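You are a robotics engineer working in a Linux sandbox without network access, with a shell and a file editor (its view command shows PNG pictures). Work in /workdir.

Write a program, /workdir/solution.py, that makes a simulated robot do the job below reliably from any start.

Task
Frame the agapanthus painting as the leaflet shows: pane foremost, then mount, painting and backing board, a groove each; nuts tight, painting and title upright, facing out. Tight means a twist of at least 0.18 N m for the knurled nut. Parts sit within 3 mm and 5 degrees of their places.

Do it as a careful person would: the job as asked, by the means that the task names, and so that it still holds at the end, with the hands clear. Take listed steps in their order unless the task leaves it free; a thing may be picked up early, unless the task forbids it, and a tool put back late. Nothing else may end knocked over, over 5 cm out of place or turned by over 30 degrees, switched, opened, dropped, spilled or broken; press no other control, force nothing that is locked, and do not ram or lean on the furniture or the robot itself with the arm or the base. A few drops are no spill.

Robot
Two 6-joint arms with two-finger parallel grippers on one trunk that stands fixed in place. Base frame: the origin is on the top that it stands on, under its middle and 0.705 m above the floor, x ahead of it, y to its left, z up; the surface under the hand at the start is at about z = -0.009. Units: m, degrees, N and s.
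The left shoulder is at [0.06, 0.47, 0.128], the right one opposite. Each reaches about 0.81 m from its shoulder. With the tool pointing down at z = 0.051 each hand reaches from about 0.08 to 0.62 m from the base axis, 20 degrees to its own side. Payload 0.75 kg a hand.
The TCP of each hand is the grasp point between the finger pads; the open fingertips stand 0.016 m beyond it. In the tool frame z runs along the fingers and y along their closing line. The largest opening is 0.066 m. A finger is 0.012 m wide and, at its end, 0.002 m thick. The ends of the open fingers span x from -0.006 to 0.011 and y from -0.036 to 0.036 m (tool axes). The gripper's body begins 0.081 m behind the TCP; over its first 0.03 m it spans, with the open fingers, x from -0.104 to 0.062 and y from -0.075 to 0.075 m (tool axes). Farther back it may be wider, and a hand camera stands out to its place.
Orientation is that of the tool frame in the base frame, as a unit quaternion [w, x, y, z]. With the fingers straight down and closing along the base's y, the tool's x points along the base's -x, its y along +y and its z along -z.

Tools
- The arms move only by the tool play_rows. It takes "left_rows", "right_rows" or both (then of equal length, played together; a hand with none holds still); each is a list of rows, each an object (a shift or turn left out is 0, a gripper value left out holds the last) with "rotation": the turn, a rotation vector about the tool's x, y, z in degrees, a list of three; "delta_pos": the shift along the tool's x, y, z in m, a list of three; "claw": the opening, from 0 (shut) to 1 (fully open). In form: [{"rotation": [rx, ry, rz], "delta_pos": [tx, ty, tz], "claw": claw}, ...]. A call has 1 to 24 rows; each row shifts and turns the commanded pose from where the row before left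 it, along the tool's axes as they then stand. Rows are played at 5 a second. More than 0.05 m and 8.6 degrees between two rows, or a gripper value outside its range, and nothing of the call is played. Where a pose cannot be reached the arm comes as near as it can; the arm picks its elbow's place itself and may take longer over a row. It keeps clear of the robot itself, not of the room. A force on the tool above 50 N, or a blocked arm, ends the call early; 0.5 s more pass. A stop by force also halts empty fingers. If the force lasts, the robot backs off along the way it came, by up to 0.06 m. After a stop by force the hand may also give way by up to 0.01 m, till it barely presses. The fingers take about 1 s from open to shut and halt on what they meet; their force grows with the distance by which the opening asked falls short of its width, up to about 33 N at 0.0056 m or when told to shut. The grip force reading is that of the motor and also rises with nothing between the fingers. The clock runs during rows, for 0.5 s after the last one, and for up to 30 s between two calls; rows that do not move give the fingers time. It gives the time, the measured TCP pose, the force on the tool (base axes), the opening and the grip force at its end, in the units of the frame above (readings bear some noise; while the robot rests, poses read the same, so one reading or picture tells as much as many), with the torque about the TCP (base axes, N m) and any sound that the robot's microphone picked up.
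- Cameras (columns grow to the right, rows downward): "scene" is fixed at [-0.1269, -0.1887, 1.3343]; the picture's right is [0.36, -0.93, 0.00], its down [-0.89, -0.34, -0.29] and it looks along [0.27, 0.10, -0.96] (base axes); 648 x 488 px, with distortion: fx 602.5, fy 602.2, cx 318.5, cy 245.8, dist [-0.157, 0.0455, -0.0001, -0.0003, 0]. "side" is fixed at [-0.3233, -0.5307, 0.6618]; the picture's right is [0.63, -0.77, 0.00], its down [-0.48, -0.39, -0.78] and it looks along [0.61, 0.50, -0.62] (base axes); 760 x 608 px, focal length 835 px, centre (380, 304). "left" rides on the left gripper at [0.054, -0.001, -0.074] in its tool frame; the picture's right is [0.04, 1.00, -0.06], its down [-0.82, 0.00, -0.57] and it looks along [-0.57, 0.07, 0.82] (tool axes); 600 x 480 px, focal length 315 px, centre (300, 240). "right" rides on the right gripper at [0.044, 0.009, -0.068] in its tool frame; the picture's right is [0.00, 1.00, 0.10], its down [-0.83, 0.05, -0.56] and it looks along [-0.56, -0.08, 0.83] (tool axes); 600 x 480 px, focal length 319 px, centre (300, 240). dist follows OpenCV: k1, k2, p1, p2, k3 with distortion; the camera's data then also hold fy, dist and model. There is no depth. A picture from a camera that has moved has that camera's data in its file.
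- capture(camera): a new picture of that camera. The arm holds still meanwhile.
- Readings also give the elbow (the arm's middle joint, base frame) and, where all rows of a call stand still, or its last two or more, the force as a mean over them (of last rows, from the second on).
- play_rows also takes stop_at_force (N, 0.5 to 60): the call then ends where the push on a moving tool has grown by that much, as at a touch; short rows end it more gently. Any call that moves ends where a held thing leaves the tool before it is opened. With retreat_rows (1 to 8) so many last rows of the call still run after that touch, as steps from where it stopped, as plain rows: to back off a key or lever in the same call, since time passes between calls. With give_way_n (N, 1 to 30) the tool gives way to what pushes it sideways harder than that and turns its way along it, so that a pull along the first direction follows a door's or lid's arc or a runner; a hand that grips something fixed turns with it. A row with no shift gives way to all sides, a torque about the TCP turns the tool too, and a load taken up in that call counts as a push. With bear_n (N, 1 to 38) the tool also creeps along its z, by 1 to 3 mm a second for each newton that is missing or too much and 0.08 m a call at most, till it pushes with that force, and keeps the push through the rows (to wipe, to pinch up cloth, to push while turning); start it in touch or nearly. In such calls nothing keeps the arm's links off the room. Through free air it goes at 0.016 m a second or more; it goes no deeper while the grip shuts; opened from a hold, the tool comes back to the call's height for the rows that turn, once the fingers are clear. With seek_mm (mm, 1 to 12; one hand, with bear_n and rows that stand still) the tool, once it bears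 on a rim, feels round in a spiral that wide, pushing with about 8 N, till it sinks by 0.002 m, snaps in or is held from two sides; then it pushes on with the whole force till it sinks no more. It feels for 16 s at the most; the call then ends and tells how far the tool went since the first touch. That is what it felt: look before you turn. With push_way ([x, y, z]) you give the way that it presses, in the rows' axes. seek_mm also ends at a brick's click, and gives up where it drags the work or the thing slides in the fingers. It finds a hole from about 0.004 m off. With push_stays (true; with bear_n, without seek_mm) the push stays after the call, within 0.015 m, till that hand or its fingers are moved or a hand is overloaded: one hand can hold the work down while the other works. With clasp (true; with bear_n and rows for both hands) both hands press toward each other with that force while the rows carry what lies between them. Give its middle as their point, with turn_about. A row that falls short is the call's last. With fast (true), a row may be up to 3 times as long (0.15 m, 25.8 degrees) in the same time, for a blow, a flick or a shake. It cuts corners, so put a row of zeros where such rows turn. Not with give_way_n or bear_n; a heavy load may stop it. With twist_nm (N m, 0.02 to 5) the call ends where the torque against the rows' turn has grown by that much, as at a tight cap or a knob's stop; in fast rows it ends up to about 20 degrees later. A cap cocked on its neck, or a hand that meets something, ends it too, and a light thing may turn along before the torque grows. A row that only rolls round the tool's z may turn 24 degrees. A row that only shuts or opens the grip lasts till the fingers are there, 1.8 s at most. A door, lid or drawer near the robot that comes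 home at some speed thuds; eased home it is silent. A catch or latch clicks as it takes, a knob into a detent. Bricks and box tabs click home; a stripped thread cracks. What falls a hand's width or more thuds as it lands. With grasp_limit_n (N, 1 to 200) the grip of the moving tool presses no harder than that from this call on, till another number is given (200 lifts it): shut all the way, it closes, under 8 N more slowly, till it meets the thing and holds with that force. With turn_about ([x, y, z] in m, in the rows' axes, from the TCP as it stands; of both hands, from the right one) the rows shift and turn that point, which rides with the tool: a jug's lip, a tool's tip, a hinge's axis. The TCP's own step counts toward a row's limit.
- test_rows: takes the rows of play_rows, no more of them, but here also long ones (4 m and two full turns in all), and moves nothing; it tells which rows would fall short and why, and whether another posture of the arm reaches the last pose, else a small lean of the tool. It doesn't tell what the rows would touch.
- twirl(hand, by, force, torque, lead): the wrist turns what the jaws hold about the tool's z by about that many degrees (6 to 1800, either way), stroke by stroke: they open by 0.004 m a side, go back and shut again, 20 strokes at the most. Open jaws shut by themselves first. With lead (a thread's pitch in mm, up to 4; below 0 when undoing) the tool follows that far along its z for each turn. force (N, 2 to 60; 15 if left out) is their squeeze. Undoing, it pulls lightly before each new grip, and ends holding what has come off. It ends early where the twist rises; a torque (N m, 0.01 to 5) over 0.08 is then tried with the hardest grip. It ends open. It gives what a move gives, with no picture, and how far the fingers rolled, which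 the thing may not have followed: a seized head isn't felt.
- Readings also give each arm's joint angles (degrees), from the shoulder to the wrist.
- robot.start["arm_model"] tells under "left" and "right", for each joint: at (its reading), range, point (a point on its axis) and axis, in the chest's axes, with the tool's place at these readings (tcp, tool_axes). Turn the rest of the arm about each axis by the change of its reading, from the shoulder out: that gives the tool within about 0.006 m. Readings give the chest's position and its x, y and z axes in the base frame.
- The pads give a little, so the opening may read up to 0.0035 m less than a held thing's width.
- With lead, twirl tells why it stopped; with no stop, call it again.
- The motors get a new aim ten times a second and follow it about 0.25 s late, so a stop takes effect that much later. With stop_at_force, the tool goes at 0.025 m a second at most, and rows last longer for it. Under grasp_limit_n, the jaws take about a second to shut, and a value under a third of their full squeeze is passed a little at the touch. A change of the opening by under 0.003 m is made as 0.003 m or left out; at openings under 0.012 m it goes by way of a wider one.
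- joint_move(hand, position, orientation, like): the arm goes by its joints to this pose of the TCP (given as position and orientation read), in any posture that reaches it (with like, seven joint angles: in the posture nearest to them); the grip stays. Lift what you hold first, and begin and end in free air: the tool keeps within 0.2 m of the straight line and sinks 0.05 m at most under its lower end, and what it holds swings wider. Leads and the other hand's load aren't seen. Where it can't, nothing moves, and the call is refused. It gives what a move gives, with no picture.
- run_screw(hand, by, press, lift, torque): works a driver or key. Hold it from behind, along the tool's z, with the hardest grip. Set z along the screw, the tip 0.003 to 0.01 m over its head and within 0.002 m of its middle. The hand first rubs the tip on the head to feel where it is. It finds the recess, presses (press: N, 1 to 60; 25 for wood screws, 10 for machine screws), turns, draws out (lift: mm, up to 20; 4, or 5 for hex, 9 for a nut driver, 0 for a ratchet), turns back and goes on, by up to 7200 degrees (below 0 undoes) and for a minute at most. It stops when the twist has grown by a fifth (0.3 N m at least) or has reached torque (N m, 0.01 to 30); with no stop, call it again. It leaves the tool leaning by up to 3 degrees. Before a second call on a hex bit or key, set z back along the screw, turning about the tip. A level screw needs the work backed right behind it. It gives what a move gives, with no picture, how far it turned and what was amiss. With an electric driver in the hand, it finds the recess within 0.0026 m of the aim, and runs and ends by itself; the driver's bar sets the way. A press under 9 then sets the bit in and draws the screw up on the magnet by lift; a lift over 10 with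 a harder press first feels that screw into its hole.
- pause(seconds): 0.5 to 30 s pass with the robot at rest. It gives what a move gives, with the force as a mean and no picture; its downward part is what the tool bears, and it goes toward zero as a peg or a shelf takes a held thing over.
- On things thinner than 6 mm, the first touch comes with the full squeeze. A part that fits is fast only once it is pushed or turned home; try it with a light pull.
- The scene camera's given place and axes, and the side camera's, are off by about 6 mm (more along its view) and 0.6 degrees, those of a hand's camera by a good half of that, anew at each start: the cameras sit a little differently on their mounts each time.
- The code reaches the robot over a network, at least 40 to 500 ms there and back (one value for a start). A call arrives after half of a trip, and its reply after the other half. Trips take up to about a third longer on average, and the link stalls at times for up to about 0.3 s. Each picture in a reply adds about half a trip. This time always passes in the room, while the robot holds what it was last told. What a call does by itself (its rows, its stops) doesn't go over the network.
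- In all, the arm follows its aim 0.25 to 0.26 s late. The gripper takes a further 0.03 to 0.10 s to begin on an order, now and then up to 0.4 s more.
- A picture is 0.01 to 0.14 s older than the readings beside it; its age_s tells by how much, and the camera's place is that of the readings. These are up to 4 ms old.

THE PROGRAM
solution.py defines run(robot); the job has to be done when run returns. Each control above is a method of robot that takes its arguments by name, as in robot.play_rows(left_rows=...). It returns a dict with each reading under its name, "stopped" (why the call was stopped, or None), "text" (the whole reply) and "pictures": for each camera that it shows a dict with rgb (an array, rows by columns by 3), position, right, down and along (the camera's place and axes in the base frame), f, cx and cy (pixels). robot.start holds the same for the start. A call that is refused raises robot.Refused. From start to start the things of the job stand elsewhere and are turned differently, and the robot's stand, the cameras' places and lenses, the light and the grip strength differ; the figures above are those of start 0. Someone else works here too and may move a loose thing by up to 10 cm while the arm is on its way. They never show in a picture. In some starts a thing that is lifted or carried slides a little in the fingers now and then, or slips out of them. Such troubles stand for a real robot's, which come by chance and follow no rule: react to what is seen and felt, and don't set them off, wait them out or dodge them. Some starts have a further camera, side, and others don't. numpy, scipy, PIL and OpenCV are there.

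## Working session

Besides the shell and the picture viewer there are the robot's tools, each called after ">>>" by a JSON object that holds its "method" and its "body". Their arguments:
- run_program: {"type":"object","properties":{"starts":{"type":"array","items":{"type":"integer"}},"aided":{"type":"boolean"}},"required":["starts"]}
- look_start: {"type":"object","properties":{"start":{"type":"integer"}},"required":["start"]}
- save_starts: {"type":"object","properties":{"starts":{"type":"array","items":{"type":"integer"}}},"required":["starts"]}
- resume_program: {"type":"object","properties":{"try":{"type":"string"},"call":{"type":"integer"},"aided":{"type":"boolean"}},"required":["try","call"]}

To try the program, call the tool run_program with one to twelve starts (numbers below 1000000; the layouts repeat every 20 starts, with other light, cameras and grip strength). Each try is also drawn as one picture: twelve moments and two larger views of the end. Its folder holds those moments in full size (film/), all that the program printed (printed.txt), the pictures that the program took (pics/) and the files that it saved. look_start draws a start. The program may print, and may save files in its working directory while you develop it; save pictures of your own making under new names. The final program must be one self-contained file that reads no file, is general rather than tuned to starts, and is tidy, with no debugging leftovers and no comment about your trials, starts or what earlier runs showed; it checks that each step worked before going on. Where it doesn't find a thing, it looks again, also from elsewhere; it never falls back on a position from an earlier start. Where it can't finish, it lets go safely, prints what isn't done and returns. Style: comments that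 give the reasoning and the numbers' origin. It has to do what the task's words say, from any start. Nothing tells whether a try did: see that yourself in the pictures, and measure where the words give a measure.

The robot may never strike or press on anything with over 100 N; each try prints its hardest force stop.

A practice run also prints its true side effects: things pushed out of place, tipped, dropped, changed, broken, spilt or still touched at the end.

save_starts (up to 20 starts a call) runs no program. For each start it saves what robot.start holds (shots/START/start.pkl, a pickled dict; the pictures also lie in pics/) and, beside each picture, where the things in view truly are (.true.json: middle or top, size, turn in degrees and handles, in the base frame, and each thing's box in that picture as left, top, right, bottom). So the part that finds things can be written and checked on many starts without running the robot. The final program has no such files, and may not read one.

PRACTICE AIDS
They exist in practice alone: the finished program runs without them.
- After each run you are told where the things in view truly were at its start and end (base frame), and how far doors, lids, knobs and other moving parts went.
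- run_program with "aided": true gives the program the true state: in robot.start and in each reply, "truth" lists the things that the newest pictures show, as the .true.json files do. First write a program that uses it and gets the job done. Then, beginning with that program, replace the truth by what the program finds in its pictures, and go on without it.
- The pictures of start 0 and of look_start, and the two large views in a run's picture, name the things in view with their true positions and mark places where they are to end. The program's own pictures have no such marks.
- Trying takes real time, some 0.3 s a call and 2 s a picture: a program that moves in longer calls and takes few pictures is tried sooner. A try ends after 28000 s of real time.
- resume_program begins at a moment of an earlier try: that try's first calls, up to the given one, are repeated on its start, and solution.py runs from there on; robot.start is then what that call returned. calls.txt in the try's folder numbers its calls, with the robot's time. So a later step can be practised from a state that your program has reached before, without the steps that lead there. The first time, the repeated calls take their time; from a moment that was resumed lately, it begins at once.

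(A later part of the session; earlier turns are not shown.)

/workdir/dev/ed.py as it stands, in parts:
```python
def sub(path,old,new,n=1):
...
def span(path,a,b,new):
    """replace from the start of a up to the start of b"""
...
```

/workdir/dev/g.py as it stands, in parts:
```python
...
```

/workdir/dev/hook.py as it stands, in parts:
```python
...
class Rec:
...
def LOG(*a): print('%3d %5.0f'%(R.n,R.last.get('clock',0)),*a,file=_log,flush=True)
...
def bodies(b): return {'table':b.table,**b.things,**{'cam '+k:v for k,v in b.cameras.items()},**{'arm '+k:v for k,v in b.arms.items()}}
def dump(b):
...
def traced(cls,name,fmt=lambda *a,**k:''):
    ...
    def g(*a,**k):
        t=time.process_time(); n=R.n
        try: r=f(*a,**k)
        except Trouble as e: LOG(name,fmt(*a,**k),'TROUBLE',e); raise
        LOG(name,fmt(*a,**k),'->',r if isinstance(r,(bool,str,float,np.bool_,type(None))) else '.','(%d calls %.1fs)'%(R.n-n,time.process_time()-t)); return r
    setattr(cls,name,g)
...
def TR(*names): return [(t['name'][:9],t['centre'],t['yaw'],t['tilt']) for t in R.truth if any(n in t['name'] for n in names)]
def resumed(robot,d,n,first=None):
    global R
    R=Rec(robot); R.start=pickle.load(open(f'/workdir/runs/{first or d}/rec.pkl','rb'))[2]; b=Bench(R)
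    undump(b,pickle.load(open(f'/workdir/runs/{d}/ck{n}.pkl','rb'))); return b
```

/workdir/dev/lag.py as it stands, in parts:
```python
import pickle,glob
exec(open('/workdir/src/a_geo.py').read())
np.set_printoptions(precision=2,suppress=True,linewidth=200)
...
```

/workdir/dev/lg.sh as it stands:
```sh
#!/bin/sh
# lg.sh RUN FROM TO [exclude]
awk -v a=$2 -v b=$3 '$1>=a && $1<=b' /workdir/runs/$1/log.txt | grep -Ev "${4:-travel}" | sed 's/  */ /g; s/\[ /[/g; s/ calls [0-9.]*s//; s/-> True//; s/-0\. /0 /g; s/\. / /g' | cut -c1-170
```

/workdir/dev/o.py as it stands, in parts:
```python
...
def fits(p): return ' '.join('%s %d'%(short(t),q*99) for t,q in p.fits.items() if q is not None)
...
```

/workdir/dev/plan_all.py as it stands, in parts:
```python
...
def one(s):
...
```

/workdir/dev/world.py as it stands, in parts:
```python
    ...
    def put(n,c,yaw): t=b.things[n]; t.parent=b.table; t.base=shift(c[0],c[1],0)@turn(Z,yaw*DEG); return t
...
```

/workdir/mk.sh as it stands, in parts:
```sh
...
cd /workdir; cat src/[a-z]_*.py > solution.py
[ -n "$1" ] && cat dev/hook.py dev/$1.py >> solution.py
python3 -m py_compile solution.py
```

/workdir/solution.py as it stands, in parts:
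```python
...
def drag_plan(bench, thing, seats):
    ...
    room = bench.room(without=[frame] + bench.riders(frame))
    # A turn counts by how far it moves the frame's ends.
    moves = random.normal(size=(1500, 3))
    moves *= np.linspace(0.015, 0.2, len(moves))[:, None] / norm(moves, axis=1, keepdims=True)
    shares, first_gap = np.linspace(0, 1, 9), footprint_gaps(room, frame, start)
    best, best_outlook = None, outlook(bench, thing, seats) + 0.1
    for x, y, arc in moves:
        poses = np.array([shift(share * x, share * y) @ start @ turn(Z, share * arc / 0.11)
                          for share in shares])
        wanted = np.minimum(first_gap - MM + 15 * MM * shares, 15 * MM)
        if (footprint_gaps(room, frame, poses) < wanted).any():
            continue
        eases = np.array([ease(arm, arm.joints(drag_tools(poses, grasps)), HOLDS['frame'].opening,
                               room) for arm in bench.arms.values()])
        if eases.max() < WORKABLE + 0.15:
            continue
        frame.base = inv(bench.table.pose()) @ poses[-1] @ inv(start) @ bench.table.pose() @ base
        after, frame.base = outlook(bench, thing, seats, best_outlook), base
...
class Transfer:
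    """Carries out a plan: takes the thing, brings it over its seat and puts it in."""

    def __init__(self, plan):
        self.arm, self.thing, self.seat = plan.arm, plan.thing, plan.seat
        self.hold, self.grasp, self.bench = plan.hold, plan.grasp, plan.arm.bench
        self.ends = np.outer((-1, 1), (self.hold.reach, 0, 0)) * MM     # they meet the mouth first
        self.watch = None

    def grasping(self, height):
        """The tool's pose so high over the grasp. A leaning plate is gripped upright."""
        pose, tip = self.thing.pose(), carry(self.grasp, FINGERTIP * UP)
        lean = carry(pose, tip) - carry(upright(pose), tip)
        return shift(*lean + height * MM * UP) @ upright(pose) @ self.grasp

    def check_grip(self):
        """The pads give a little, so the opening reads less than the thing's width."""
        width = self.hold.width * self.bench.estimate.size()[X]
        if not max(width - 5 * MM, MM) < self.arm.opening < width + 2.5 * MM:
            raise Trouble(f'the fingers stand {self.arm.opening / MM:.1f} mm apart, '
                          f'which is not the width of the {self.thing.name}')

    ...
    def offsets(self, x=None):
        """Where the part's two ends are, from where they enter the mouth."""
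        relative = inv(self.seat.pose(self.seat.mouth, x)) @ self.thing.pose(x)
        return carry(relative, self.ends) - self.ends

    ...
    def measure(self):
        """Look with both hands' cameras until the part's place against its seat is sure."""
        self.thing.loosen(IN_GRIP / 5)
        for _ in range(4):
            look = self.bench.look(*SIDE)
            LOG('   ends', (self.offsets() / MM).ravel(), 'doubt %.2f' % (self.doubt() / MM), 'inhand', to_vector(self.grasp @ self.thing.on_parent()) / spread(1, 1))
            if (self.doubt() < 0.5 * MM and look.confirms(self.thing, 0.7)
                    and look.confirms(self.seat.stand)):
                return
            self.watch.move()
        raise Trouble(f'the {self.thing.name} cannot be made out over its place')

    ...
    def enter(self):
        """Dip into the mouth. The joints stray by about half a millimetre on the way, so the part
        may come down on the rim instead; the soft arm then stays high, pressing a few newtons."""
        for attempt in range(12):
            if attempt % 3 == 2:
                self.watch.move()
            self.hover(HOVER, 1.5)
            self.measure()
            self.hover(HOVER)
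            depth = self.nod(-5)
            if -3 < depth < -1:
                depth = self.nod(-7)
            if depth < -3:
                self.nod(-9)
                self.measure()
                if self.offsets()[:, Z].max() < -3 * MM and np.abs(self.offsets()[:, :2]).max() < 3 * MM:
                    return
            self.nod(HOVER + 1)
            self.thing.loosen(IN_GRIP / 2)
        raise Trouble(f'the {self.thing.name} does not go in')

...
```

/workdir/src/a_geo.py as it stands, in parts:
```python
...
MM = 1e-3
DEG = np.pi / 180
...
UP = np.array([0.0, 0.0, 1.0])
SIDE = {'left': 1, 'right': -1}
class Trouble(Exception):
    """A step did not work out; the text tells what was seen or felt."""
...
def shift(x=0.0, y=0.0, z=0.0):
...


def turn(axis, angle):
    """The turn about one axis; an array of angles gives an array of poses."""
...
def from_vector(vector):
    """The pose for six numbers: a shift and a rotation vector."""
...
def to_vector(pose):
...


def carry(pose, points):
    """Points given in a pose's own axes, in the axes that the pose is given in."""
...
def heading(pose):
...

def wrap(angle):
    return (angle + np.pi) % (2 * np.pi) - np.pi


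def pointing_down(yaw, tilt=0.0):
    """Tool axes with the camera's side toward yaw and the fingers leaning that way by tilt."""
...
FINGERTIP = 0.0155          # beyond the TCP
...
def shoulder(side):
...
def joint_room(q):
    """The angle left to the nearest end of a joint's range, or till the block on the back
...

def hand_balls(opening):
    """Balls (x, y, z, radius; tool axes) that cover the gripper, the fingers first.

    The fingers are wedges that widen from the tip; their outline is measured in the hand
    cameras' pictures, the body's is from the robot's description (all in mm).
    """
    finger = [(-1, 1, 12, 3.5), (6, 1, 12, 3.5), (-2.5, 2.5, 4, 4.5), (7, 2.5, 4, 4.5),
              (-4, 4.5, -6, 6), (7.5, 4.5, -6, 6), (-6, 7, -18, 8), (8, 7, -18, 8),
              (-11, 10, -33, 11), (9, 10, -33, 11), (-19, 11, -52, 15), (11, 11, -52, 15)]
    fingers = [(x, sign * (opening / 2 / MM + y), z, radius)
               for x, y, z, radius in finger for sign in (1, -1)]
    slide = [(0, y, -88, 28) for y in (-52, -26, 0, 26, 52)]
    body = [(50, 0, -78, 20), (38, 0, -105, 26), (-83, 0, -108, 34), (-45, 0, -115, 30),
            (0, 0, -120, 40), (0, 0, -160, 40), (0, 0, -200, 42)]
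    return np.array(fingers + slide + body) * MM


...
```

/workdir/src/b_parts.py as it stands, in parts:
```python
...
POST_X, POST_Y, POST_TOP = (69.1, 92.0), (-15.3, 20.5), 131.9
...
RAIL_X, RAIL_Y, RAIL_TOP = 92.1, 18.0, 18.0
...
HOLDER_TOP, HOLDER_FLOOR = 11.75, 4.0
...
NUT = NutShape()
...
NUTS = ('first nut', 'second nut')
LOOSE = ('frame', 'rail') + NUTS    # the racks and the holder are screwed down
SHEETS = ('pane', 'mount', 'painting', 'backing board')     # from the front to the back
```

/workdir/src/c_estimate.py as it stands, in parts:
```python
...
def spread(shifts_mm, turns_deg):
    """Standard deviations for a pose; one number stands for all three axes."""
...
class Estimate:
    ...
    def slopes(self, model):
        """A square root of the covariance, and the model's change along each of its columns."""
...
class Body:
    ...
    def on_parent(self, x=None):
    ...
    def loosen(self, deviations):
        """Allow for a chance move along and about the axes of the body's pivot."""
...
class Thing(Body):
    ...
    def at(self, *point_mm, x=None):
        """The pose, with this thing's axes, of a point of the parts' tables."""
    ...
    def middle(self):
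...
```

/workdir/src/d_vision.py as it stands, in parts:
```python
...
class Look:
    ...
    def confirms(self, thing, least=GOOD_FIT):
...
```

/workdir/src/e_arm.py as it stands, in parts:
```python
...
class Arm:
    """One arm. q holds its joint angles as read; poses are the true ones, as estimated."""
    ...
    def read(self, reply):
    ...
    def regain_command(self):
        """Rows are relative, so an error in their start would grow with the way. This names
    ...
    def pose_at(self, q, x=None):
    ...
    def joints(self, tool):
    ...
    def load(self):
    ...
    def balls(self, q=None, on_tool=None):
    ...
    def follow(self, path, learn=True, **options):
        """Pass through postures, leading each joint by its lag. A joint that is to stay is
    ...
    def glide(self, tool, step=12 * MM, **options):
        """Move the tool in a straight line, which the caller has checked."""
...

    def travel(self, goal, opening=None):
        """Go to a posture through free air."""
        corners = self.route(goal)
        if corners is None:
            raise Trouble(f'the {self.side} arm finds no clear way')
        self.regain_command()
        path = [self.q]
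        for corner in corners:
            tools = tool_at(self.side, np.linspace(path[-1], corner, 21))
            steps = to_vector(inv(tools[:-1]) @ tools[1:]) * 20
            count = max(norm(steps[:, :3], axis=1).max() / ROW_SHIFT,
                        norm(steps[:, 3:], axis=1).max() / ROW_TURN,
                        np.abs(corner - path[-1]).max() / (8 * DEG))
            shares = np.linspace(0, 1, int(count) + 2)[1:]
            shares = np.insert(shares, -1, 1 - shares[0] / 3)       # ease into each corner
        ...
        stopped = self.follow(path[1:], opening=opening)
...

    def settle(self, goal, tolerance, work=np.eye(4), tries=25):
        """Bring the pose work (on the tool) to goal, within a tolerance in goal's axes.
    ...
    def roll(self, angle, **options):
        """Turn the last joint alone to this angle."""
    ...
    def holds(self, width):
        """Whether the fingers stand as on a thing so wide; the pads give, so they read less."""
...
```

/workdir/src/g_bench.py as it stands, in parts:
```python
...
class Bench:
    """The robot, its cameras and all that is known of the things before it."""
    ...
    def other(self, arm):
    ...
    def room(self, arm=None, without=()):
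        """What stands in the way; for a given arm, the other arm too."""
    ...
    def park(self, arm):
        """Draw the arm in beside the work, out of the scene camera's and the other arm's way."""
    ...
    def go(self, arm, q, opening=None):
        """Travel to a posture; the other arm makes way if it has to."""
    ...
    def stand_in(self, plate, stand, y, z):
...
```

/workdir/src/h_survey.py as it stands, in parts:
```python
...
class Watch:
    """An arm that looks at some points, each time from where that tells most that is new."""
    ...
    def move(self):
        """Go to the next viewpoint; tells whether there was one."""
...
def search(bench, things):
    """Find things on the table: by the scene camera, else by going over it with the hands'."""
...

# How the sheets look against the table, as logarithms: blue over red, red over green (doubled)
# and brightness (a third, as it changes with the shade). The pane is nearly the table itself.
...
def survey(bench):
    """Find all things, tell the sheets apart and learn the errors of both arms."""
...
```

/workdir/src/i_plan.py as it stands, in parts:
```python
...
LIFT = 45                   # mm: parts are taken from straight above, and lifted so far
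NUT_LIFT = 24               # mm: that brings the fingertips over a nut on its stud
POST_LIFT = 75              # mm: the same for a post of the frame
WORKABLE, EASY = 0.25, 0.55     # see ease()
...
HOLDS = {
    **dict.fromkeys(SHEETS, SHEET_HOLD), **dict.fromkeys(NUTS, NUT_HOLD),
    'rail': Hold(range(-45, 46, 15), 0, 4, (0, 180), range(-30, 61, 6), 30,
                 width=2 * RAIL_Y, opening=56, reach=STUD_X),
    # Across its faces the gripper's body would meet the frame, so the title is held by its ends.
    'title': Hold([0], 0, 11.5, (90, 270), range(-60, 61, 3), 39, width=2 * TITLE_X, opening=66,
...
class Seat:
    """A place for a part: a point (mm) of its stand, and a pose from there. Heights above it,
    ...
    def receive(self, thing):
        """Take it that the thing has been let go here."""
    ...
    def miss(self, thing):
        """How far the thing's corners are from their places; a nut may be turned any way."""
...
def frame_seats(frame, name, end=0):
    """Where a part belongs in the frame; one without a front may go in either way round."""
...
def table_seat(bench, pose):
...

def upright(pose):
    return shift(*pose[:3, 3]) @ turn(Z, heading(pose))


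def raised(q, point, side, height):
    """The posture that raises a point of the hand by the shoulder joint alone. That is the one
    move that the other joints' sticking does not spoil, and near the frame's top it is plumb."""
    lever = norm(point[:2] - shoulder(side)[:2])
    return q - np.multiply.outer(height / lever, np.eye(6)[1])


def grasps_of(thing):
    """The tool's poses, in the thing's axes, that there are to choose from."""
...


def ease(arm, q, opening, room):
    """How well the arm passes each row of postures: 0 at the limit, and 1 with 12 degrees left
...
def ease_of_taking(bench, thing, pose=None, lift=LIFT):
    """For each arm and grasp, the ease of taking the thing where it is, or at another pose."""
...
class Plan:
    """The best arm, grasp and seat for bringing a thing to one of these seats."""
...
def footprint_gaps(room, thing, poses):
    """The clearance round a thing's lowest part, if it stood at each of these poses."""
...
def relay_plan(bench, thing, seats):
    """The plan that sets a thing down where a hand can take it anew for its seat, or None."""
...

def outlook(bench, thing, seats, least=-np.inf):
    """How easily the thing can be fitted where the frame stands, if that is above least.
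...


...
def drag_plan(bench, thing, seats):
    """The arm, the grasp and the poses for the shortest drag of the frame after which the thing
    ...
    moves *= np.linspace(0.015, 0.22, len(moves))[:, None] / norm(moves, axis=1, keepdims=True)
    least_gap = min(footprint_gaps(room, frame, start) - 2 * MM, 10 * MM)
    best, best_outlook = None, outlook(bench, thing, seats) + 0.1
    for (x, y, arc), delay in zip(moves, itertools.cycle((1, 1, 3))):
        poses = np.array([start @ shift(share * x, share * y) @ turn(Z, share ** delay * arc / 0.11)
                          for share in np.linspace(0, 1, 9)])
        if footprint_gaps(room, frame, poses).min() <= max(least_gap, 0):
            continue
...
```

```bash
cd /workdir && grep -c UNCONF runs/01[3-9]*/log.txt | grep -v ':0'; cat > /tmp/e.py <<'EOF'
exec(open('/workdir/dev/ed.py').read())
span('src/i_plan.py',"def upright(pose)","def grasps_of","")
sub('src/a_geo.py',"def wrap(angle):",'''def upright(pose):
    return shift(*pose[:3, 3]) @ turn(Z, heading(pose))


def wrap(angle):''')
sub('src/a_geo.py',"def hand_balls(opening):",'''def raised(q, point, side, height):
    """The posture that raises a point of the hand by the shoulder joint alone. That is the one
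    move that the other joints' sticking does not spoil, and near the frame's top it is plumb."""
    lever = norm(point[:2] - shoulder(side)[:2])
    return q - np.multiply.outer(height / lever, np.eye(6)[1])


def hand_balls(opening):''')
sub('src/i_plan.py',"""    least_gap = min(footprint_gaps(room, frame, start) - 2 * MM, 10 * MM)
""","""    shares = np.linspace(0, 1, 9)
    least_gaps = np.minimum(footprint_gaps(room, frame, start) + (5 * shares - 2) * MM, 10 * MM)
""")
sub('src/i_plan.py',"""                          for share in np.linspace(0, 1, 9)])
        if footprint_gaps(room, frame, poses).min() <= max(least_gap, 0):""","""                          for share in shares])
        if (footprint_gaps(room, frame, poses) < least_gaps).any():""")
sub('src/e_arm.py',"    def travel(self, goal",'''    def rise(self, height):
        """Go straight up, and on by the shoulder alone where the arm's reach ends."""
        pose, path = self.pose(), [self.q]
        heights = np.linspace(0, height, 2 + int(height / (7 * MM)))[1:]
        for q in self.joints(np.array([shift(z=z) @ pose for z in heights])):
            if joint_room(q) < min(joint_room(self.q), 0) - DEG or norm(q - path[-1]) > 20 * DEG:
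                q = raised(path[-1], pose[:3, 3], self.side, heights[0])
            path.append(q)
        stopped = self.follow(path[1:], learn=False)
        if stopped:
            raise Trouble(f'the {self.side} arm was stopped while lifting: {stopped}')

    def travel(self, goal''')
EOF
python3 /tmp/e.py
cat > src/j_handle.py <<'EOF'


# ------------------------------------------------------------------------------- handling

HOVER = 3.0                 # mm over the mouth, while aiming
IN_PLACE = 2.5 * MM         # a little inside the 3 mm that the task allows
# How a part may shift when the fingers shut, or slide later: mostly along the pads.
IN_GRIP = spread((2, 0.5, 2.5), (0.8, 3.5, 0.8))


class Transfer:
    """Carries out a plan: takes the thing, brings it over its seat and puts it in."""

    def __init__(self, plan):
        self.arm, self.thing, self.seat = plan.arm, plan.thing, plan.seat
        self.hold, self.grasp, self.bench = plan.hold, plan.grasp, plan.arm.bench
        self.ends = np.outer((-1, 1), (self.hold.reach, 0, 0)) * MM     # they meet the mouth first
        self.watch = None

    def run(self):
        if self.thing.parent is not self.arm:
            self.take()
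        check_frame(self.bench)
        self.bench.go(self.arm, self.posture(self.seat.clear))
        try:
            self.approach()
            if self.seat.mouth:
                self.enter()
                self.lower()
            else:
                self.set_down()
        except Trouble:
            self.arm.rise(max(self.seat.clear - self.seat.mouth - self.height(), 1) * MM)
            raise
        self.release()

    # Taking.

    def grasping(self, height):
        """The tool's pose so high over the grasp. A leaning plate is gripped upright."""
        pose, tip = self.thing.pose(), carry(self.grasp, FINGERTIP * UP)
        lean = carry(pose, tip) - carry(upright(pose), tip)
        return shift(*lean + height * MM * UP) @ upright(pose) @ self.grasp

    def take(self):
        arm, thing = self.arm, self.thing
        self.bench.go(arm, arm.joints(self.grasping(LIFT)), self.hold.opening)
        self.bench.look(arm.side)
        try:
            # At 22 mm the fingertips are about level with the thing's top: the last look.
            arm.glide(self.grasping(22))
            arm.settle(self.grasping(22), spread(1.5, 1.5))
            if not self.bench.look(arm.side).confirms(thing):
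                thing.parent = None
                raise Trouble(f'the {thing.name} is not seen where it was')
            if norm((self.grasping(22) - arm.pose())[:2, 3]) > 6 * MM:
                raise Trouble(f'the {thing.name} is seen beside the fingers')
            arm.glide(self.grasping(1.5), 6 * MM)
            arm.settle(self.grasping(0), spread(1, 1), tries=8)
            arm.grip(0)
            self.check_grip()
            thing.put(arm, IN_GRIP, pivot=self.grasp)
        finally:
            arm.rise(LIFT * MM)
        self.check_grip()

    def check_grip(self):
        arm, opening = self.arm, self.arm.opening
        if not arm.holds(self.hold.width):
            self.thing.parent = None
            arm.grip(self.hold.opening)
            raise Trouble(f'the fingers stood {opening / MM:.1f} mm apart, '
                          f'which is not the width of the {self.thing.name}')

    # Aiming.

    def posture(self, height):
        return self.seat.posture(self.arm, inv(self.thing.on_parent()), height)

    def offsets(self, x=None):
        """Where the part's two ends are, from where they enter the mouth."""
        relative = inv(self.seat.pose(self.seat.mouth, x)) @ self.thing.pose(x)
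        return carry(relative, self.ends) - self.ends

    def height(self):
        return self.offsets()[:, Z].mean() / MM

    def doubt(self):
        return norm(self.bench.estimate.slopes(lambda x: self.offsets(x)[..., :2])[1], axis=1).max()

    def measure(self, doubt=0.5 * MM):
        """Look with both hands' cameras until the part's place against its seat is sure."""
        self.thing.loosen(IN_GRIP / 5)
        for _ in range(4):
            self.check_grip()
            look = self.bench.look(*SIDE)
            if look.confirms(self.thing, 0.7) and (
                    not self.seat.mouth or look.confirms(self.seat.stand) and self.doubt() < doubt):
                return
            self.watch.move()
        raise Trouble(f'the {self.thing.name} cannot be made out over its place')

    def hover(self, height, slack=1.0):
        in_hand = self.thing.on_parent()
        goal = self.arm.pose_at(self.posture(self.seat.mouth + height)) @ in_hand
        self.arm.settle(goal, slack * self.hold.tolerance, in_hand)

    def nod(self, height):
        """Move by the shoulder alone to so many mm over the mouth; gives the height reached."""
        rise = (height - self.height()) * MM
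        rises = np.linspace(0, rise, 2 + int(abs(rise) / (8 * MM)))[1:]
        self.arm.follow(raised(self.arm.q, self.thing.pose()[:3, 3], self.arm.side, rises), False)
        return self.height()

    def approach(self):
        """Bring the idle hand's camera near, out of the part's way, and come down to the seat."""
        arm, seat = self.arm, self.seat
        swept = [arm.balls(self.posture(height)) for height in np.linspace(0, seat.clear, 6)]
        half = self.thing.shape.high[Z] / 2 / MM
        points = [carry(seat.pose(seat.mouth + height), self.ends) for height in (0, half)]
        self.watch = Watch(self.bench.other(arm), np.vstack(points), keep_clear=swept,
                           face=seat.pose()[:3, Y] if self.hold.reach else None)
        self.watch.move()
        self.measure(1.5 * MM)
        self.nod(10)
        self.hover(9, 2.5)

    def aim(self):
        self.hover(HOVER, 1.5)
        self.measure()
        self.hover(HOVER)

    # Putting.

    def enter(self):
        """Dip into the mouth. The joints stray by about half a millimetre on the way, so the part
        may come down on the rim instead; the soft arm then stays high, pressing a few newtons."""
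        for attempt in range(12):
            if attempt % 3 == 2:
                self.watch.move()
            self.aim()
            height = self.nod(-5)
            if -3 < height < -1:
                height = self.nod(-7)
            if height < -3:
                self.nod(-9)
                self.measure(MM)
                offsets = self.offsets()
                if offsets[:, Z].max() < -3 * MM and np.abs(offsets[:, :2]).max() < 3 * MM:
                    return
            self.nod(HOVER + 1)
            self.thing.loosen(IN_GRIP / 2)
        raise Trouble(f'the {self.thing.name} does not go in')

    def lower(self):
        arm, seat = self.arm, self.seat
        for _ in range(3):
            if self.height() < seat.let_go - seat.mouth + 3:
                return
            arm.glide(seat.pose(seat.let_go) @ inv(self.thing.on_parent()), 6 * MM, learn=False)
            self.measure(2 * MM)
        raise Trouble(f'the {self.thing.name} sticks on its way down')

    def set_down(self):
        self.aim()
        self.nod(-1.5)

    def release(self):
        arm, thing, seat = self.arm, self.thing, self.seat
        arm.grip(self.hold.width + 14 * MM)
        seat.receive(thing)
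        arm.rise(LIFT * MM)
        looks = itertools.chain([self.bench.look(*SIDE)], self.watch.looks(3))
        if not any(look.confirms(thing) for look in looks):
            thing.parent = None
            raise Trouble(f'the {thing.name} is not seen where it was let go')


# The twist is read from the wrist's motor, with some 0.02 N m of noise; the task asks for 0.18.
# From about 0.4 N m on, the frame itself would turn on the table.
TIGHT = 0.25
SNUG = 0.08
ON_STUD = spread((0.3, 0.3, 1.5), 0.5)      # a stroke takes the nut down by up to a millimetre


class Screwing:
    """Runs a nut down its stud by strokes of the wrist, with the hand plumb, and tightens it."""

    def __init__(self, bench, nut, seat):
        self.bench, self.nut, self.hold = bench, nut, HOLDS[nut.name]
        self.tight_seat = Seat(bench.frame, (*seat.point[:2], POST_TOP + RAIL_TOP))
        strokes = {arm: self.stroke_of(arm) for arm in bench.arms.values()}
        self.arm, self.stroke = max(strokes.items(), key=lambda item: len(item[1]))

    def plumb(self, yaw, height=0):
        """The tool's pose on the nut, with the fingertips 4 mm above its foot."""
        return shift(*self.nut.at(0, 0, 4 + height)[:3, 3] + FINGERTIP * UP) @ pointing_down(yaw)

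    def stroke_of(self, arm):
        """The longest run of postures over the nut, 10 degrees of roll apart, that are clear."""
        q = arm.joints(np.array([self.plumb(0, height) for height in (NUT_LIFT, 0, -6)]))
        q = np.tile(q, (31, 1, 1))
        q[..., 5] = np.arange(-150, 151, 10)[:, None] * DEG
        clear = ease(arm, q, self.hold.opening, self.bench.room(without=[self.nut])) > 0.1
        runs = [list(run) for good, run in itertools.groupby(range(31), clear.item) if good]
        return q[max(runs, key=len, default=[]), 0]

    def run(self):
        arm = self.arm
        if len(self.stroke) < 9:
            raise Trouble(f'no hand can turn the {self.nut.name} there')
        self.bench.park(self.bench.other(arm))
        self.bench.go(arm, self.stroke[0], self.hold.opening)
        self.clearance()
        arm.glide(self.plumb(heading(arm.pose()), 2), 6 * MM)
        try:
            for _ in range(12 * 36 // len(self.stroke)):    # twice the turns that it should take
                self.take_hold(8)
                if arm.roll(self.stroke[-1, 5], twist_nm=SNUG) and self.clearance() < 1.5 * MM:
                    if self.tighten():
                        return
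            raise Trouble(f'the {self.nut.name} does not come tight')
        finally:
            arm.grip(self.hold.opening)
            arm.rise(NUT_LIFT * MM)

    def clearance(self):
        """Look how far the nut still is above the rail."""
        self.nut.put(self.bench.frame, ON_STUD)
        self.bench.look(self.arm.side)
        return (self.nut.pose() - self.tight_seat.pose())[Z, 3]

    def take_hold(self, force):
        """Grip the nut at the start of a stroke. Gives the twist read on a free roll forward."""
        arm = self.arm
        arm.grip(self.hold.opening)
        arm.regain_command()
        arm.roll(self.stroke[0, 5] - 5 * DEG)
        self.clearance()
        arm.settle(self.plumb(heading(arm.pose())), spread((0.5, 0.5, 1), (1, 1, 20)), tries=8)
        arm.roll(self.stroke[0, 5])
        idle = arm.twist
        arm.grip(0, force)
        if not arm.holds(self.hold.width):
            self.nut.parent = None
            raise Trouble(f'the {self.nut.name} is not felt on its stud')
        return idle

    def tighten(self):
        """Wind the soft wrist up in small steps, until two readings in a row are high enough."""
        arm, idle, twists = self.arm, self.take_hold(200), [0]
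        while arm.q[5] < min(self.stroke[-1, 5], self.stroke[0, 5] + 60 * DEG):
            step = (0.3 if twists[-1] > TIGHT else 2) * DEG
            arm.send([arm.command + step * np.eye(6)[5]])
            twists.append(arm.twist - idle)
            if min(twists[-2:]) > TIGHT:
                return True
        return False


def drag_frame(arm, grasp, poses):
    """Draw the frame through these poses by one post."""
    bench, frame, hold = arm.bench, arm.bench.frame, HOLDS['frame']
    off = shift(z=-POST_LIFT * MM)
    bench.park(bench.other(arm))
    bench.go(arm, arm.joints(poses[0] @ grasp @ off), hold.opening)
    seen = bench.look(arm.side).confirms(frame)
    if not seen or norm((frame.pose() @ grasp - poses[0] @ grasp)[:3, 3]) > 10 * MM:
        raise Trouble('the frame is not seen where it was')
    try:
        arm.glide(upright(frame.pose()) @ grasp)
        arm.settle(upright(frame.pose()) @ grasp, spread(1.5, 1), tries=5)
        arm.grip(0)
        if not arm.holds(hold.width):
            raise Trouble('the post is not felt between the fingers')
        # Against the frame's friction the soft arm trails by some 13 mm and 3 degrees. So it is
        # led by what it was last seen to trail, in the table's plane.
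        lead = np.zeros(6)
        for pose in [*poses[1:], poses[-1], poses[-1]]:
            stopped = arm.glide(pose @ from_vector(lead) @ grasp, 6 * MM, learn=False)
            trail = to_vector(inv(arm.pose() @ inv(grasp)) @ pose) * [1, 1, 0, 0, 0, 1]
            lead = np.clip(lead + 0.6 * trail, -spread(20, 6), spread(20, 6))
            table_seat(bench, arm.pose() @ inv(grasp)).receive(frame)
            if stopped:
                raise Trouble(f'the frame does not slide: {stopped}')
    finally:
        arm.follow(arm.q, learn=False)      # unwind, or the hand would spring aside as it opens
        arm.grip(hold.opening)
        arm.glide(arm.pose() @ off)
    bench.look(arm.side)


def check_frame(bench):
    """Someone may have moved the frame, which no arm is to run into."""
    look = bench.look('scene')
    if look.fits[bench.frame] is not None and not look.confirms(bench.frame):
        bench.frame.parent = None
        raise Trouble('the frame is not seen where it was')
EOF
cat > src/k_job.py <<'EOF'


# ------------------------------------------------------------------------------------ job

class Job:
    """Fits the parts one by one. Each step is chosen afresh from what is known, so after any
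    trouble the work simply goes on from where things now are."""

    def __init__(self, robot):
        self.bench = Bench(robot)
        self.fitted = {}        # for each part that is done, its seat

    def run(self):
        bench, things = self.bench, self.bench.things
        survey(bench)
        for name in SHEETS + ('rail',):
            self.fit(things[name])
        for nut, end in self.nuts_and_studs():
            self.fit(nut, end)
        self.fit(things['title'])

    def nuts_and_studs(self):
        """Each nut with the stud that it gets to best. The handier nut goes first, as the frame
        may have to be drawn aside for the other."""
        bench = self.bench
        nuts = sorted((bench.things[name] for name in NUTS),
                      key=lambda nut: -ease_of_taking(bench, nut).max())
        return max((list(zip(nuts, ends)) for ends in ((1, -1), (-1, 1))), key=lambda pairs: sum(
            max(Plan(bench, nut, frame_seats(bench.frame, nut.name, end)).ease, 0)
            for nut, end in pairs))

    def fit(self, thing, end=0):
        seats = frame_seats(self.bench.frame, thing.name, end)
        for attempt in range(10):
            try:
                self.step(thing, seats, EASY if attempt == 0 else WORKABLE + 0.1)
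            except Trouble as trouble:
                print(f'{thing.name}: {trouble}')
            if thing in self.fitted:
                return
        raise Trouble(f'the {thing.name} could not be fitted')

    def step(self, thing, seats, wanted_ease):
        """Do the next thing that brings this part nearer to being done."""
        bench = self.bench
        if bench.frame.parent is None:
            search(bench, [bench.frame])
        if thing.parent is None:
            recover(bench, thing, seats)
        held, in_frame = isinstance(thing.parent, Arm), thing.parent is bench.frame
        seat = min(seats, key=lambda seat: seat.miss(thing))
        if in_frame and thing.shape is not NUT and seat.miss(thing) < IN_PLACE:
            self.fitted[thing] = seat
            return
        for arm in bench.arms.values():
            bench.park(arm)
        check_frame(bench)
        cramped = not held and outlook(bench, thing, seats) < wanted_ease
        drag = cramped and drag_plan(bench, thing, seats)
        if drag:
            drag_frame(*drag)
        elif in_frame and thing.shape is NUT:
            screwing = Screwing(bench, thing, seat)
            screwing.run()
            self.fitted[thing] = screwing.tight_seat
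        else:
            Transfer(transfer_plan(bench, thing, seats)).run()

    def leave(self):
        """Put back what is still held, and take the hands away."""
        for arm in self.bench.arms.values():
            try:
                self.bench.park(arm)
            except Trouble as trouble:
                print(trouble)


def run(robot):
    job = Job(robot)
    try:
        job.run()
    except Trouble as trouble:
        print(f'Stopped: {trouble}')
    job.leave()
    undone = [name for name in SHEETS + ('rail',) + NUTS + ('title',)
              if job.bench.things[name] not in job.fitted]
    print('Not done: ' + ', '.join(undone) if undone else 'The painting is framed.')
EOF
cat > /tmp/e.py <<'EOF'
exec(open('/workdir/dev/ed.py').read())
sub('src/i_plan.py',"def outlook(",'''def transfer_plan(bench, thing, seats):
    """Straight to a seat if that is workable; else to where the thing can be taken anew."""
    plans = [Plan(bench, thing, seats)]
    if plans[0].ease < WORKABLE and thing.name not in SHEETS:
        plans.append(relay_plan(bench, thing, seats))
    elif plans[0].ease <= 0 and isinstance(thing.parent, Arm):
        plans.append(Plan(bench, thing, [thing.home]))
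    plan = max(filter(None, plans), key=lambda plan: plan.ease)
    if plan.ease <= 0:
        raise Trouble(f'no hand can bring the {thing.name} to its place')
    return plan


def outlook(''')
sub('src/h_survey.py',"# How the sheets look against",'''def recover(bench, thing, seats):
    """Find a lost part: it may have dropped into its seat or back into its stand, or lie about."""
    for seat in filter(None, (thing.home, seats[0])):
        seat.receive(thing)
        arm = min(bench.arms.values(), key=lambda arm: norm(shoulder(arm.side) - thing.middle()))
        bench.park(bench.other(arm))
        looks = list(Watch(arm, [thing.at(0, 0, thing.shape.high[Z] / MM + 2)[:3, 3]]).looks(2))
        if looks and all(look.confirms(thing, 0.7) for look in looks):
            return
        thing.parent = None
    if thing.name not in LOOSE:
        raise Trouble(f'the {thing.name} is neither in its stand nor in the frame')
    search(bench, [thing])


# How the sheets look against''')
sub('dev/hook.py',"def resumed(","def resumed0(")
EOF
python3 /tmp/e.py
cat >> dev/hook.py <<'EOF'
import copyreg
def save_job(j):
    r=j.bench.robot; j.bench.robot=None
    def flat(s): return s and dict(s.__dict__,stand=[k for k,v in bodies(j.bench).items() if v is s.stand][0])
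    pickle.dump(dict(dump(j.bench),fitted={t.name:flat(s) for t,s in j.fitted.items()},home={n:flat(t.home) for n,t in j.bench.things.items()}),open('ck%d.pkl'%R.n,'wb')); j.bench.robot=r
def resumed(robot,d,n):
    b=resumed0(robot,d,n); j=Job.__new__(Job); j.bench=b; D=pickle.load(open(f'/workdir/runs/{d}/ck{n}.pkl','rb'))
    def seat(f): return f and Seat(**dict(f,stand=bodies(b)[f['stand']]))
    j.fitted={b.things[k]:seat(v) for k,v in D.get('fitted',{}).items()}
    for k,v in D.get('home',{}).items(): b.things[k].home=seat(v)
    return j
_step=Job.step
def step(j,t,seats,w):
    LOG('=====',t.name); save_job(j)
    try: _step(j,t,seats,w)
    except Trouble as e: LOG('!!!!! TROUBLE',e); raise
    if t in j.fitted: LOG('DONE',t.name,'miss %.1f'%(j.fitted[t].miss(t)/MM))
Job.step=step
def P3(T): return '(%.0f %.0f %.0f)'%(T[0,3]/MM,T[1,3]/MM,heading(T)/DEG)
def mmdeg(T): return to_vector(T)/spread(1,1)
def inhand(s): return mmdeg(s.grasp@s.thing.on_parent()) if s.thing.parent is s.arm else None
traced(Transfer,'__init__',lambda s,p:'PLAN %s %s ease %.2f tilt %.0f %s'%(p.thing.name,p.arm.side,p.ease,np.arcsin(p.grasp[Z,X])/DEG,'' if p.seat.stand is s.bench.frame else 'RELAY '+P3(p.seat.pose())))
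traced(Transfer,'take',lambda s:'w %.1f'%(s.arm.opening/MM))
traced(Transfer,'measure',lambda s,*a:'%s d %.2f in %s'%((s.offsets()/MM).ravel(),s.doubt()/MM,inhand(s)))
traced(Transfer,'nod',lambda s,h:'%g %s'%(h,(s.offsets()/MM).ravel()))
traced(Transfer,'release',lambda s:mmdeg(inv(s.seat.pose())@s.thing.pose()))
traced(Screwing,'clearance',lambda s:'%s frame %s'%(mmdeg(inv(s.tight_seat.pose())@s.nut.pose())[:3],P3(s.bench.frame.pose())))
traced(Screwing,'take_hold',lambda s,f:'%d w %.1f n %d'%(f,s.arm.opening/MM,len(s.stroke)))
traced(Screwing,'tighten',lambda s:' '.join('%.0f:%.2f'%x for x in TW[-40:]))
TW=[]
_send=Arm.send
def send(a,*p,**k):
    r=_send(a,*p,**k); TW.append((a.q[5]/DEG,a.twist)); return r
Arm.send=send
_grip=Arm.grip
def grip(a,*p,**k): TW.clear(); return _grip(a,*p,**k)
Arm.grip=grip
_drag=drag_frame
def drag_frame(a,g,poses):
    try: _drag(a,g,poses)
    finally: LOG('DRAG',a.side,P3(poses[0]),'to',P3(poses[-1]),'got',P3(a.bench.frame.pose()))
_run=run
def run(robot):
    global R
    R=Rec(robot)
    try: _run(R)
    except Exception: print(traceback.format_exc()[-600:])
    LOG('cpu %.0f'%time.process_time())
EOF
sed -i "s/r if isinstance(r,(bool,str,float,np.bool_,type(None))) else '.'/'%.3f'%r if isinstance(r,float) else r if isinstance(r,(bool,str,np.bool_)) else ''/" dev/hook.py
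echo "" > dev/t_all.py
cat > dev/t_rest.py <<'EOF'

def run(robot):
    j=resumed(robot,'016_start34',255); b=j.bench; b.stand_in(b.things['title'],b.things['holder'],0,HOLDER_FLOOR)
    try:
        for nut,end in j.nuts_and_studs(): j.fit(nut,end)
        j.fit(b.things['title']); j.leave()
    except Exception: print(traceback.format_exc()[-600:])
EOF
./mk.sh t_rest
```

```text
(no output)
```

>>> {"method": "resume_program", "body": {"try": "016_start34", "call": 255, "aided": true}}

```text
start 34: the program ran to its end; ended at 854 s after 157 calls; force stops 0; side effects: none; picture: runs/024_start34/film.png
truly, at the start (base frame, m): standing frame middle [0.276, 0.073, 0.069], turned -89.0 degrees; acrylic pane middle [0.226, 0.274, 0.048], turned -88.0 degrees; blue window mount middle [0.242, -0.155, 0.048], turned -88.0 degrees; agapanthus painting middle [0.314, 0.277, 0.048], turned -88.0 degrees; backing board middle [0.325, -0.152, 0.048], turned -88.0 degrees; top rail middle [0.113, 0.247, 0.005], turned 115.0 degrees; title plate middle [0.181, -0.157, 0.011], turned -88.0 degrees; knurled nut middle [0.183, -0.057, 0.005], turned -166.0 degrees; knurled nut middle [0.371, -0.087, 0.005], turned -15.0 degrees; framing leaflet middle [0.547, 0.074, 0.126], turned -90.0 degrees
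truly, at the end (base frame, m): standing frame middle [0.303, 0.091, 0.069], turned -83.0 degrees; acrylic pane middle [0.296, 0.091, 0.073], turned -83.0 degrees; blue window mount middle [0.302, 0.091, 0.073], turned -83.0 degrees; agapanthus painting middle [0.308, 0.092, 0.073], turned -83.0 degrees; backing board middle [0.315, 0.093, 0.073], turned -83.0 degrees; top rail middle [0.305, 0.091, 0.123], turned 97.0 degrees; title plate middle [0.181, -0.157, 0.011], turned -88.0 degrees; knurled nut middle [0.296, 0.168, 0.139], turned 28.0 degrees; knurled nut middle [0.371, -0.087, 0.005], turned -15.0 degrees
first nut: the first nut is not felt on its stud
first nut: the first nut is not seen where it was
first nut: no hand can turn the first nut there
first nut: no hand can turn the first nut there
first nut: no hand can turn the first nut there
first nut: no hand can turn the first nut there
first nut: no hand can turn the first nut there
first nut: no hand can turn the first nut there
first nut: no hand can turn the first nut there
Traceback (most recent call last):
  File "solution.py", line 2275, in run
    for nut,end in j.nuts_and_studs(): j.fit(nut,end)
                                       ~~~~~^^^^^^^^^
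  File "solution.py", line 2114, in fit
    raise Trouble(f'the {thing.name} could not be fitted')
<run_path>.Trouble: the first nut could not be fitted
```

```bash
cd /workdir && sh dev/lg.sh 024_start34 0 150 | head -120
```

```text
 0 527 ===== first nut
 5 543 look s fram 88 rrck 90 lrck 97 firs 99 seco 99 hold 99 rail 90 moun 59
 5 543 __init__ PLAN first nut left ease 1.00 tilt 15 -> (0)
 9 557 look l rrck 85 fram 69 firs 89
 10 559 settle l [-0.8 0.5 -0.3 0 0 -0.1]  (0)
 11 559 look l rrck 90 fram 84 firs 79
 16 566 settle l [1 0 -0.6 -0.1 0.1 -0.2]  (4)
 18 570 take w 20.8 -> (13)
 19 570 look s fram 82 rrck 92 lrck 93 seco 99 rail 89 moun 59
 24 585 look lr fram 84 lrck 85 rrck 88 hold 78 seco 93 rail 86 firs 99 titl 87
 24 585 measure [-2.2 -0.1 24.5 -2.2 -0.1 24.5] d 0.34 in [-1.2 -1 -0.9 1 -1.3 -0.2] -> (2)
 25 588 nod 10 [-1.7 -0.1 11.4 -1.7 -0.1 11.4] -> 11.357 (1)
 26 589 settle l [-0.1 0 0.4 1.5 -1.1 -1.6]  (1)
 27 590 settle l [-0.3 0 1.8 1.1 -1.5 -0.1]  (1)
 29 590 look lr fram 86 lrck 83 rrck 85 hold 80 seco 91 rail 86 firs 99
 29 590 measure [-0.3 0 4.5 -0.3 0 4.5] d 0.32 in [-1.2 -1 -1.2 1.3 -1.8 -0.2] -> (2)
 32 597 settle l [-0.4 -0.3 -0.3 0.2 0.2 -5.7]  (3)
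 33 598 nod -5 [-0.3 -0.2 -3.8 -0.3 -0.2 -3.8] -> -3.822 (1)
 34 599 nod -9 [-0.2 -0.1 -5.2 -0.2 -0.1 -5.2] -> -5.197 (1)
 36 599 look lr fram 95 lrck 83 rrck 91 hold 89 rail 90 firs 89
 36 599 measure [-0.2 0 -5.4 -0.2 0 -5.4] d 0.34 in [-1.1 -0.9 -1.3 1.7 -2.3 -0.2] -> (2)
 40 605 look lr fram 88 lrck 77 rrck 91 hold 77 rail 88 firs 91
 40 605 release [-0.3 -0.1 -2.1 0 0 0 ] -> (4)
 40 605 ===== first nut
 46 627 look s fram 88 rrck 91 lrck 97 seco 99 hold 99 rail 89 moun 55 firs 99
 49 634 look l lrck 92 fram 95 rail 99 firs 99
 49 634 clearance [-0.2 0 4.4] frame (280 75 -88) -> 0.004 (1)
 53 639 look l fram 84 lrck 92 rail 99 firs 99
 53 639 clearance [-0.3 0 4.3] frame (280 75 -88) -> 0.004 (1)
 57 644 settle l [0.5 0.2 0.3 0.2 -0.2 -1.4]  (4)
 59 649 take_hold 8 w 22.6 n 31 -> 0.039 (9)
 63 659 look l fram 81 lrck 83 rail 90 firs 89
 63 659 clearance [-1 0.4 6.1] frame (280 75 -88) -> 0.006 (1)
 64 661 settle l [0.5 0.1 -0.9 0.4 0.5 0 ]  (1)
 66 666 take_hold 8 w 21.4 n 31 -> 0.062 (6)
 70 676 look l fram 92 lrck 89 rail 94 firs 99
 70 676 clearance [-1 0.3 2.6] frame (281 78 -89) -> 0.003 (1)
 73 681 settle l [0.1 0 0.2 0.2 0.3 -0.5]  (3)
 75 685 take_hold 8 w 22.6 n 31 -> 0.048 (8)
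 79 696 look l fram 0 lrck 88 rail 99 firs 99
 79 696 clearance [-1.7 0.7 3.3] frame (282 78 -89) -> 0.003 (1)
 80 698 settle l [-0.3 0.2 -0.4 0.4 0.5 -0.3]  (1)
 82 702 take_hold 8 w 22.6 n 31 -> 0.029 (6)
 86 713 look l fram 39 lrck 88 rail 94 firs 99
 86 713 clearance [-2.1 0.7 2.5] frame (282 78 -89) -> 0.003 (1)
 87 714 settle l [-0.1 -0.5 -0.4 0.6 0.4 -0.2]  (1)
 89 719 take_hold 8 w 21.4 n 31 -> -0.007 (6)
 93 732 look l fram 52 lrck 90 rail 99 firs 99
 93 732 clearance [-2.4 0.6 1.5] frame (282 79 -89) -> 0.001 (1)
 97 738 settle l [0.2 -0.5 -0.4 0.7 0.5 -0.5]  (4)
 99 742 take_hold 8 w 22.6 n 31 -> 0.021 (9)
103 752 look l fram 0 lrck 90 rail 94 firs 99
103 752 clearance [-2.8 1.1 0.1] frame (282 79 -89) -> 0.000 (1)
105 757 settle l [0 -0.5 -0.1 0.6 0.3 1.8]  (2)
107 762 take_hold 8 w 22.3 n 31 -> 0.045 (7)
108 766 STOP play_rows stopped in row 13 (left hand): the torque grew by the amount asked; the commanded pose is now the measured one
109 766 look l fram 77 lrck 95 hold 76 rail 86 firs 99
109 766 clearance [-1.6 0.7 3 ] frame (282 82 -90) -> 0.003 (1)
113 772 look l fram 66 lrck 86 rail 84 firs 99
113 772 clearance [-0.8 0.2 -0.9] frame (282 81 -90) -> -0.001 (1)
115 775 settle l [0.4 -0.2 0.3 0.7 -0.1 -0.9]  (2)
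117 779 take_hold 8 w 22.0 n 31 -> 0.050 (8)
118 783 STOP play_rows stopped in row 6 (left hand): the held thing left the tool; the commanded pose is now the measured one
119 783 look l fram 94 lrck 73 moun 66 rail 97
119 783 clearance [-0.7 0.1 -0.9] frame (291 85 -94) -> -0.001 (1)
123 789 look l fram 6 lrck 89 rail 14 firs 37
123 789 clearance [-0.7 0.1 -0.9] frame (291 85 -94) -> -0.001 (1)
126 794 settle l [0.4 -0.6 0.2 0.7 0.8 0.4]  (3)
128 797 take_hold 200 w 0.0 n 31 TROUBLE the first nut is not felt on its stud
128 797 tighten TROUBLE the first nut is not felt on its stud
130 801 !!!!! TROUBLE the first nut is not felt on its stud
130 801 ===== first nut
132 805 look l fram 64 lrck 85 rail 59 firs 34
134 811 look l fram 82 lrck 99 rrck 92 hold 99 rail 90 firs 93
137 819 look s fram 93 rrck 90 lrck 92 seco 99 hold 99 rail 85 moun 57
137 819 find first nut 1.0  (0)
138 819 look s fram 94 rrck 91 lrck 92 seco 99 hold 99 rail 85 moun 57
138 819 __init__ PLAN first nut left ease 0.62 tilt 30 -> (0)
141 827 look l fram 92 lrck 95 firs 0
142 829 settle l [-0.2 1 0.9 0 0.1 -0.2]  (0)
143 829 look l fram 91 lrck 91 firs 0
144 832 take w 45.9 TROUBLE the first nut is not seen where it was
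144 832 !!!!! TROUBLE the first nut is not seen where it was
144 832 ===== first nut
146 837 look l fram 91 lrck 90 rail 88 firs 92
148 843 look l fram 88 lrck 97 rrck 99 hold 99 rail 83 firs 85
```

```bash
cd /workdir && python3 dev/g.py 3 600 runs/024_start34/o063.jpg runs/024_start34/o079.jpg runs/024_start34/o103.jpg runs/024_start34/o109.jpg runs/024_start34/o113.jpg runs/024_start34/o119.jpg; cat > /tmp/a.py <<'EOF'
exec(open('/workdir/dev/o.py').read())
L=load('024*')
for i,(n,kw,o) in enumerate(L):
    if 48<i<130:
        if n=='capture': print(i,[(t['name'][:4],t['centre'],t['yaw'],t['tilt']) for t in o['truth'] if 'nut' in t['name'] or 'standing' in t['name']])
        elif 'twist_nm' in kw: print(i,o['left_joint angles'],o['left_ft_force'],o['left_moment'],o['left_gripper_width'],o['left_grip_force'])
print(L[118][2]['text'])
EOF
python3 /tmp/a.py
```

```text
49 [('stan', [0.276, 0.073, 0.069], -89.0, 0), ('knur', [0.277, 0.149, 0.144], 143.0, 0), ('knur', [0.371, -0.087, 0.005], -15.0, 0)]
53 [('stan', [0.276, 0.073, 0.069], -89.0, 0), ('knur', [0.277, 0.149, 0.144], 143.0, 0), ('knur', [0.371, -0.087, 0.005], -15.0, 0)]
60 [55.3, 6.2, 0.0, 96.5, 2.0, 76.4, -149.8] [-1.0, 1.9, -0.7] [-0.08, -0.07, 0.04] 0.0226 8.0
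63 [('stan', [0.277, 0.075, 0.069], -89.0, 0), ('knur', [0.278, 0.152, 0.143], -156.0, 0), ('knur', [0.371, -0.087, 0.005], -15.0, 0)]
67 [54.9, 5.5, 0.0, 96.8, 1.8, 75.8, -149.7] [2.2, -0.7, 0.2] [-0.15, -0.11, 0.11] 0.0211 6.6
70 [('stan', [0.278, 0.076, 0.069], -90.0, 0), ('knur', [0.281, 0.152, 0.143], -90.0, 0), ('knur', [0.371, -0.087, 0.005], -15.0, 0)]
76 [54.6, 5.8, 0.0, 97.3, 1.9, 75.8, -149.5] [1.7, -2.4, 0.0] [-0.08, 0.04, 0.04] 0.0226 9.0
79 [('stan', [0.279, 0.078, 0.069], -90.0, 0), ('knur', [0.282, 0.154, 0.142], -30.0, 0), ('knur', [0.371, -0.087, 0.005], -15.0, 0)]
83 [54.4, 5.5, 0.0, 97.5, 2.0, 75.5, -149.7] [-0.5, 0.5, -0.7] [-0.13, 0.08, 0.05] 0.0223 8.5
86 [('stan', [0.279, 0.078, 0.069], -90.0, 0), ('knur', [0.282, 0.155, 0.141], 33.0, 0), ('knur', [0.371, -0.087, 0.005], -15.0, 0)]
90 [54.5, 5.5, 0.0, 97.6, 1.8, 75.6, -149.9] [-1.0, 1.1, -0.1] [-0.28, -0.15, 0.04] 0.0211 8.0
93 [('stan', [0.279, 0.078, 0.069], -90.0, 0), ('knur', [0.282, 0.155, 0.14], 91.0, 0), ('knur', [0.371, -0.087, 0.005], -15.0, 0)]
100 [54.3, 5.4, 0.0, 97.8, 2.0, 75.0, -149.5] [0.2, -0.9, -0.4] [0.15, 0.2, 0.02] 0.0226 6.9
103 [('stan', [0.28, 0.078, 0.069], -90.0, 0), ('knur', [0.282, 0.155, 0.14], 151.0, 0), ('knur', [0.371, -0.087, 0.005], -15.0, 0)]
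108 [54.4, 5.6, 0.0, 97.8, 1.5, 75.3, -47.3] [-1.3, 1.3, 0.2] [-0.02, 0.02, 0.0] 0.0226 3.2
109 [('stan', [0.28, 0.079, 0.069], -90.0, 0), ('knur', [0.283, 0.155, 0.139], 21.0, 0), ('knur', [0.371, -0.087, 0.005], -15.0, 0)]
113 [('stan', [0.28, 0.079, 0.069], -90.0, 0), ('knur', [0.283, 0.155, 0.139], 21.0, 0), ('knur', [0.371, -0.087, 0.005], -15.0, 0)]
118 [54.4, 5.8, 0.0, 97.8, 2.0, 75.7, 52.6] [-1.2, 2.1, -0.7] [-0.12, -0.12, -0.01] 0.0102 5.4
119 [('stan', [0.287, 0.08, 0.069], -95.0, 0), ('knur', [0.296, 0.156, 0.139], 16.0, 0), ('knur', [0.371, -0.087, 0.005], -15.0, 0)]
123 [('stan', [0.305, 0.091, 0.069], -82.0, 0), ('knur', [0.297, 0.167, 0.139], 29.0, 0), ('knur', [0.371, -0.087, 0.005], -15.0, 0)]
clock: 782.9
left_position: [0.2781, 0.1544, 0.1505]
left_orientation: [-0.01, 0.011, 1.0, -0.015]
left_ft_force: [-1.2, 2.1, -0.7]
left_moment: [-0.12, -0.12, -0.01]
left_gripper_width: 0.0102
left_grip_force: 5.4
left_joint angles: [54.4, 5.8, 0.0, 97.8, 2.0, 75.7, 52.6]
left_elbow: [0.1119, 0.397, 0.421]
right_position: [0.2588, -0.5621, 0.3062]
right_orientation: [0.102, 0.216, 0.971, -0.021]
right_ft_force: [1.3, -1.5, 1.9]
right_moment: [0.1, 0.14, 0.02]
right_gripper_width: 0.066
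right_grip_force: 0.0
right_joint angles: [-25.0, -32.2, 0.0, 105.2, 0.2, 95.0, 0.0]
right_elbow: [-0.0391, -0.424, 0.4141]
left joints allow a turn about the tool's z of: [220.0, -120.0]
chest position: [0.0002, 0.0001, 0.1278]
chest axes: [[1.0, 0.0, 0.0], [0.0, 1.0, 0.0], [0.0, 0.0, 1.0]]
stopped in row 6 (left hand): the held thing left the tool; the commanded pose is now the measured one
```

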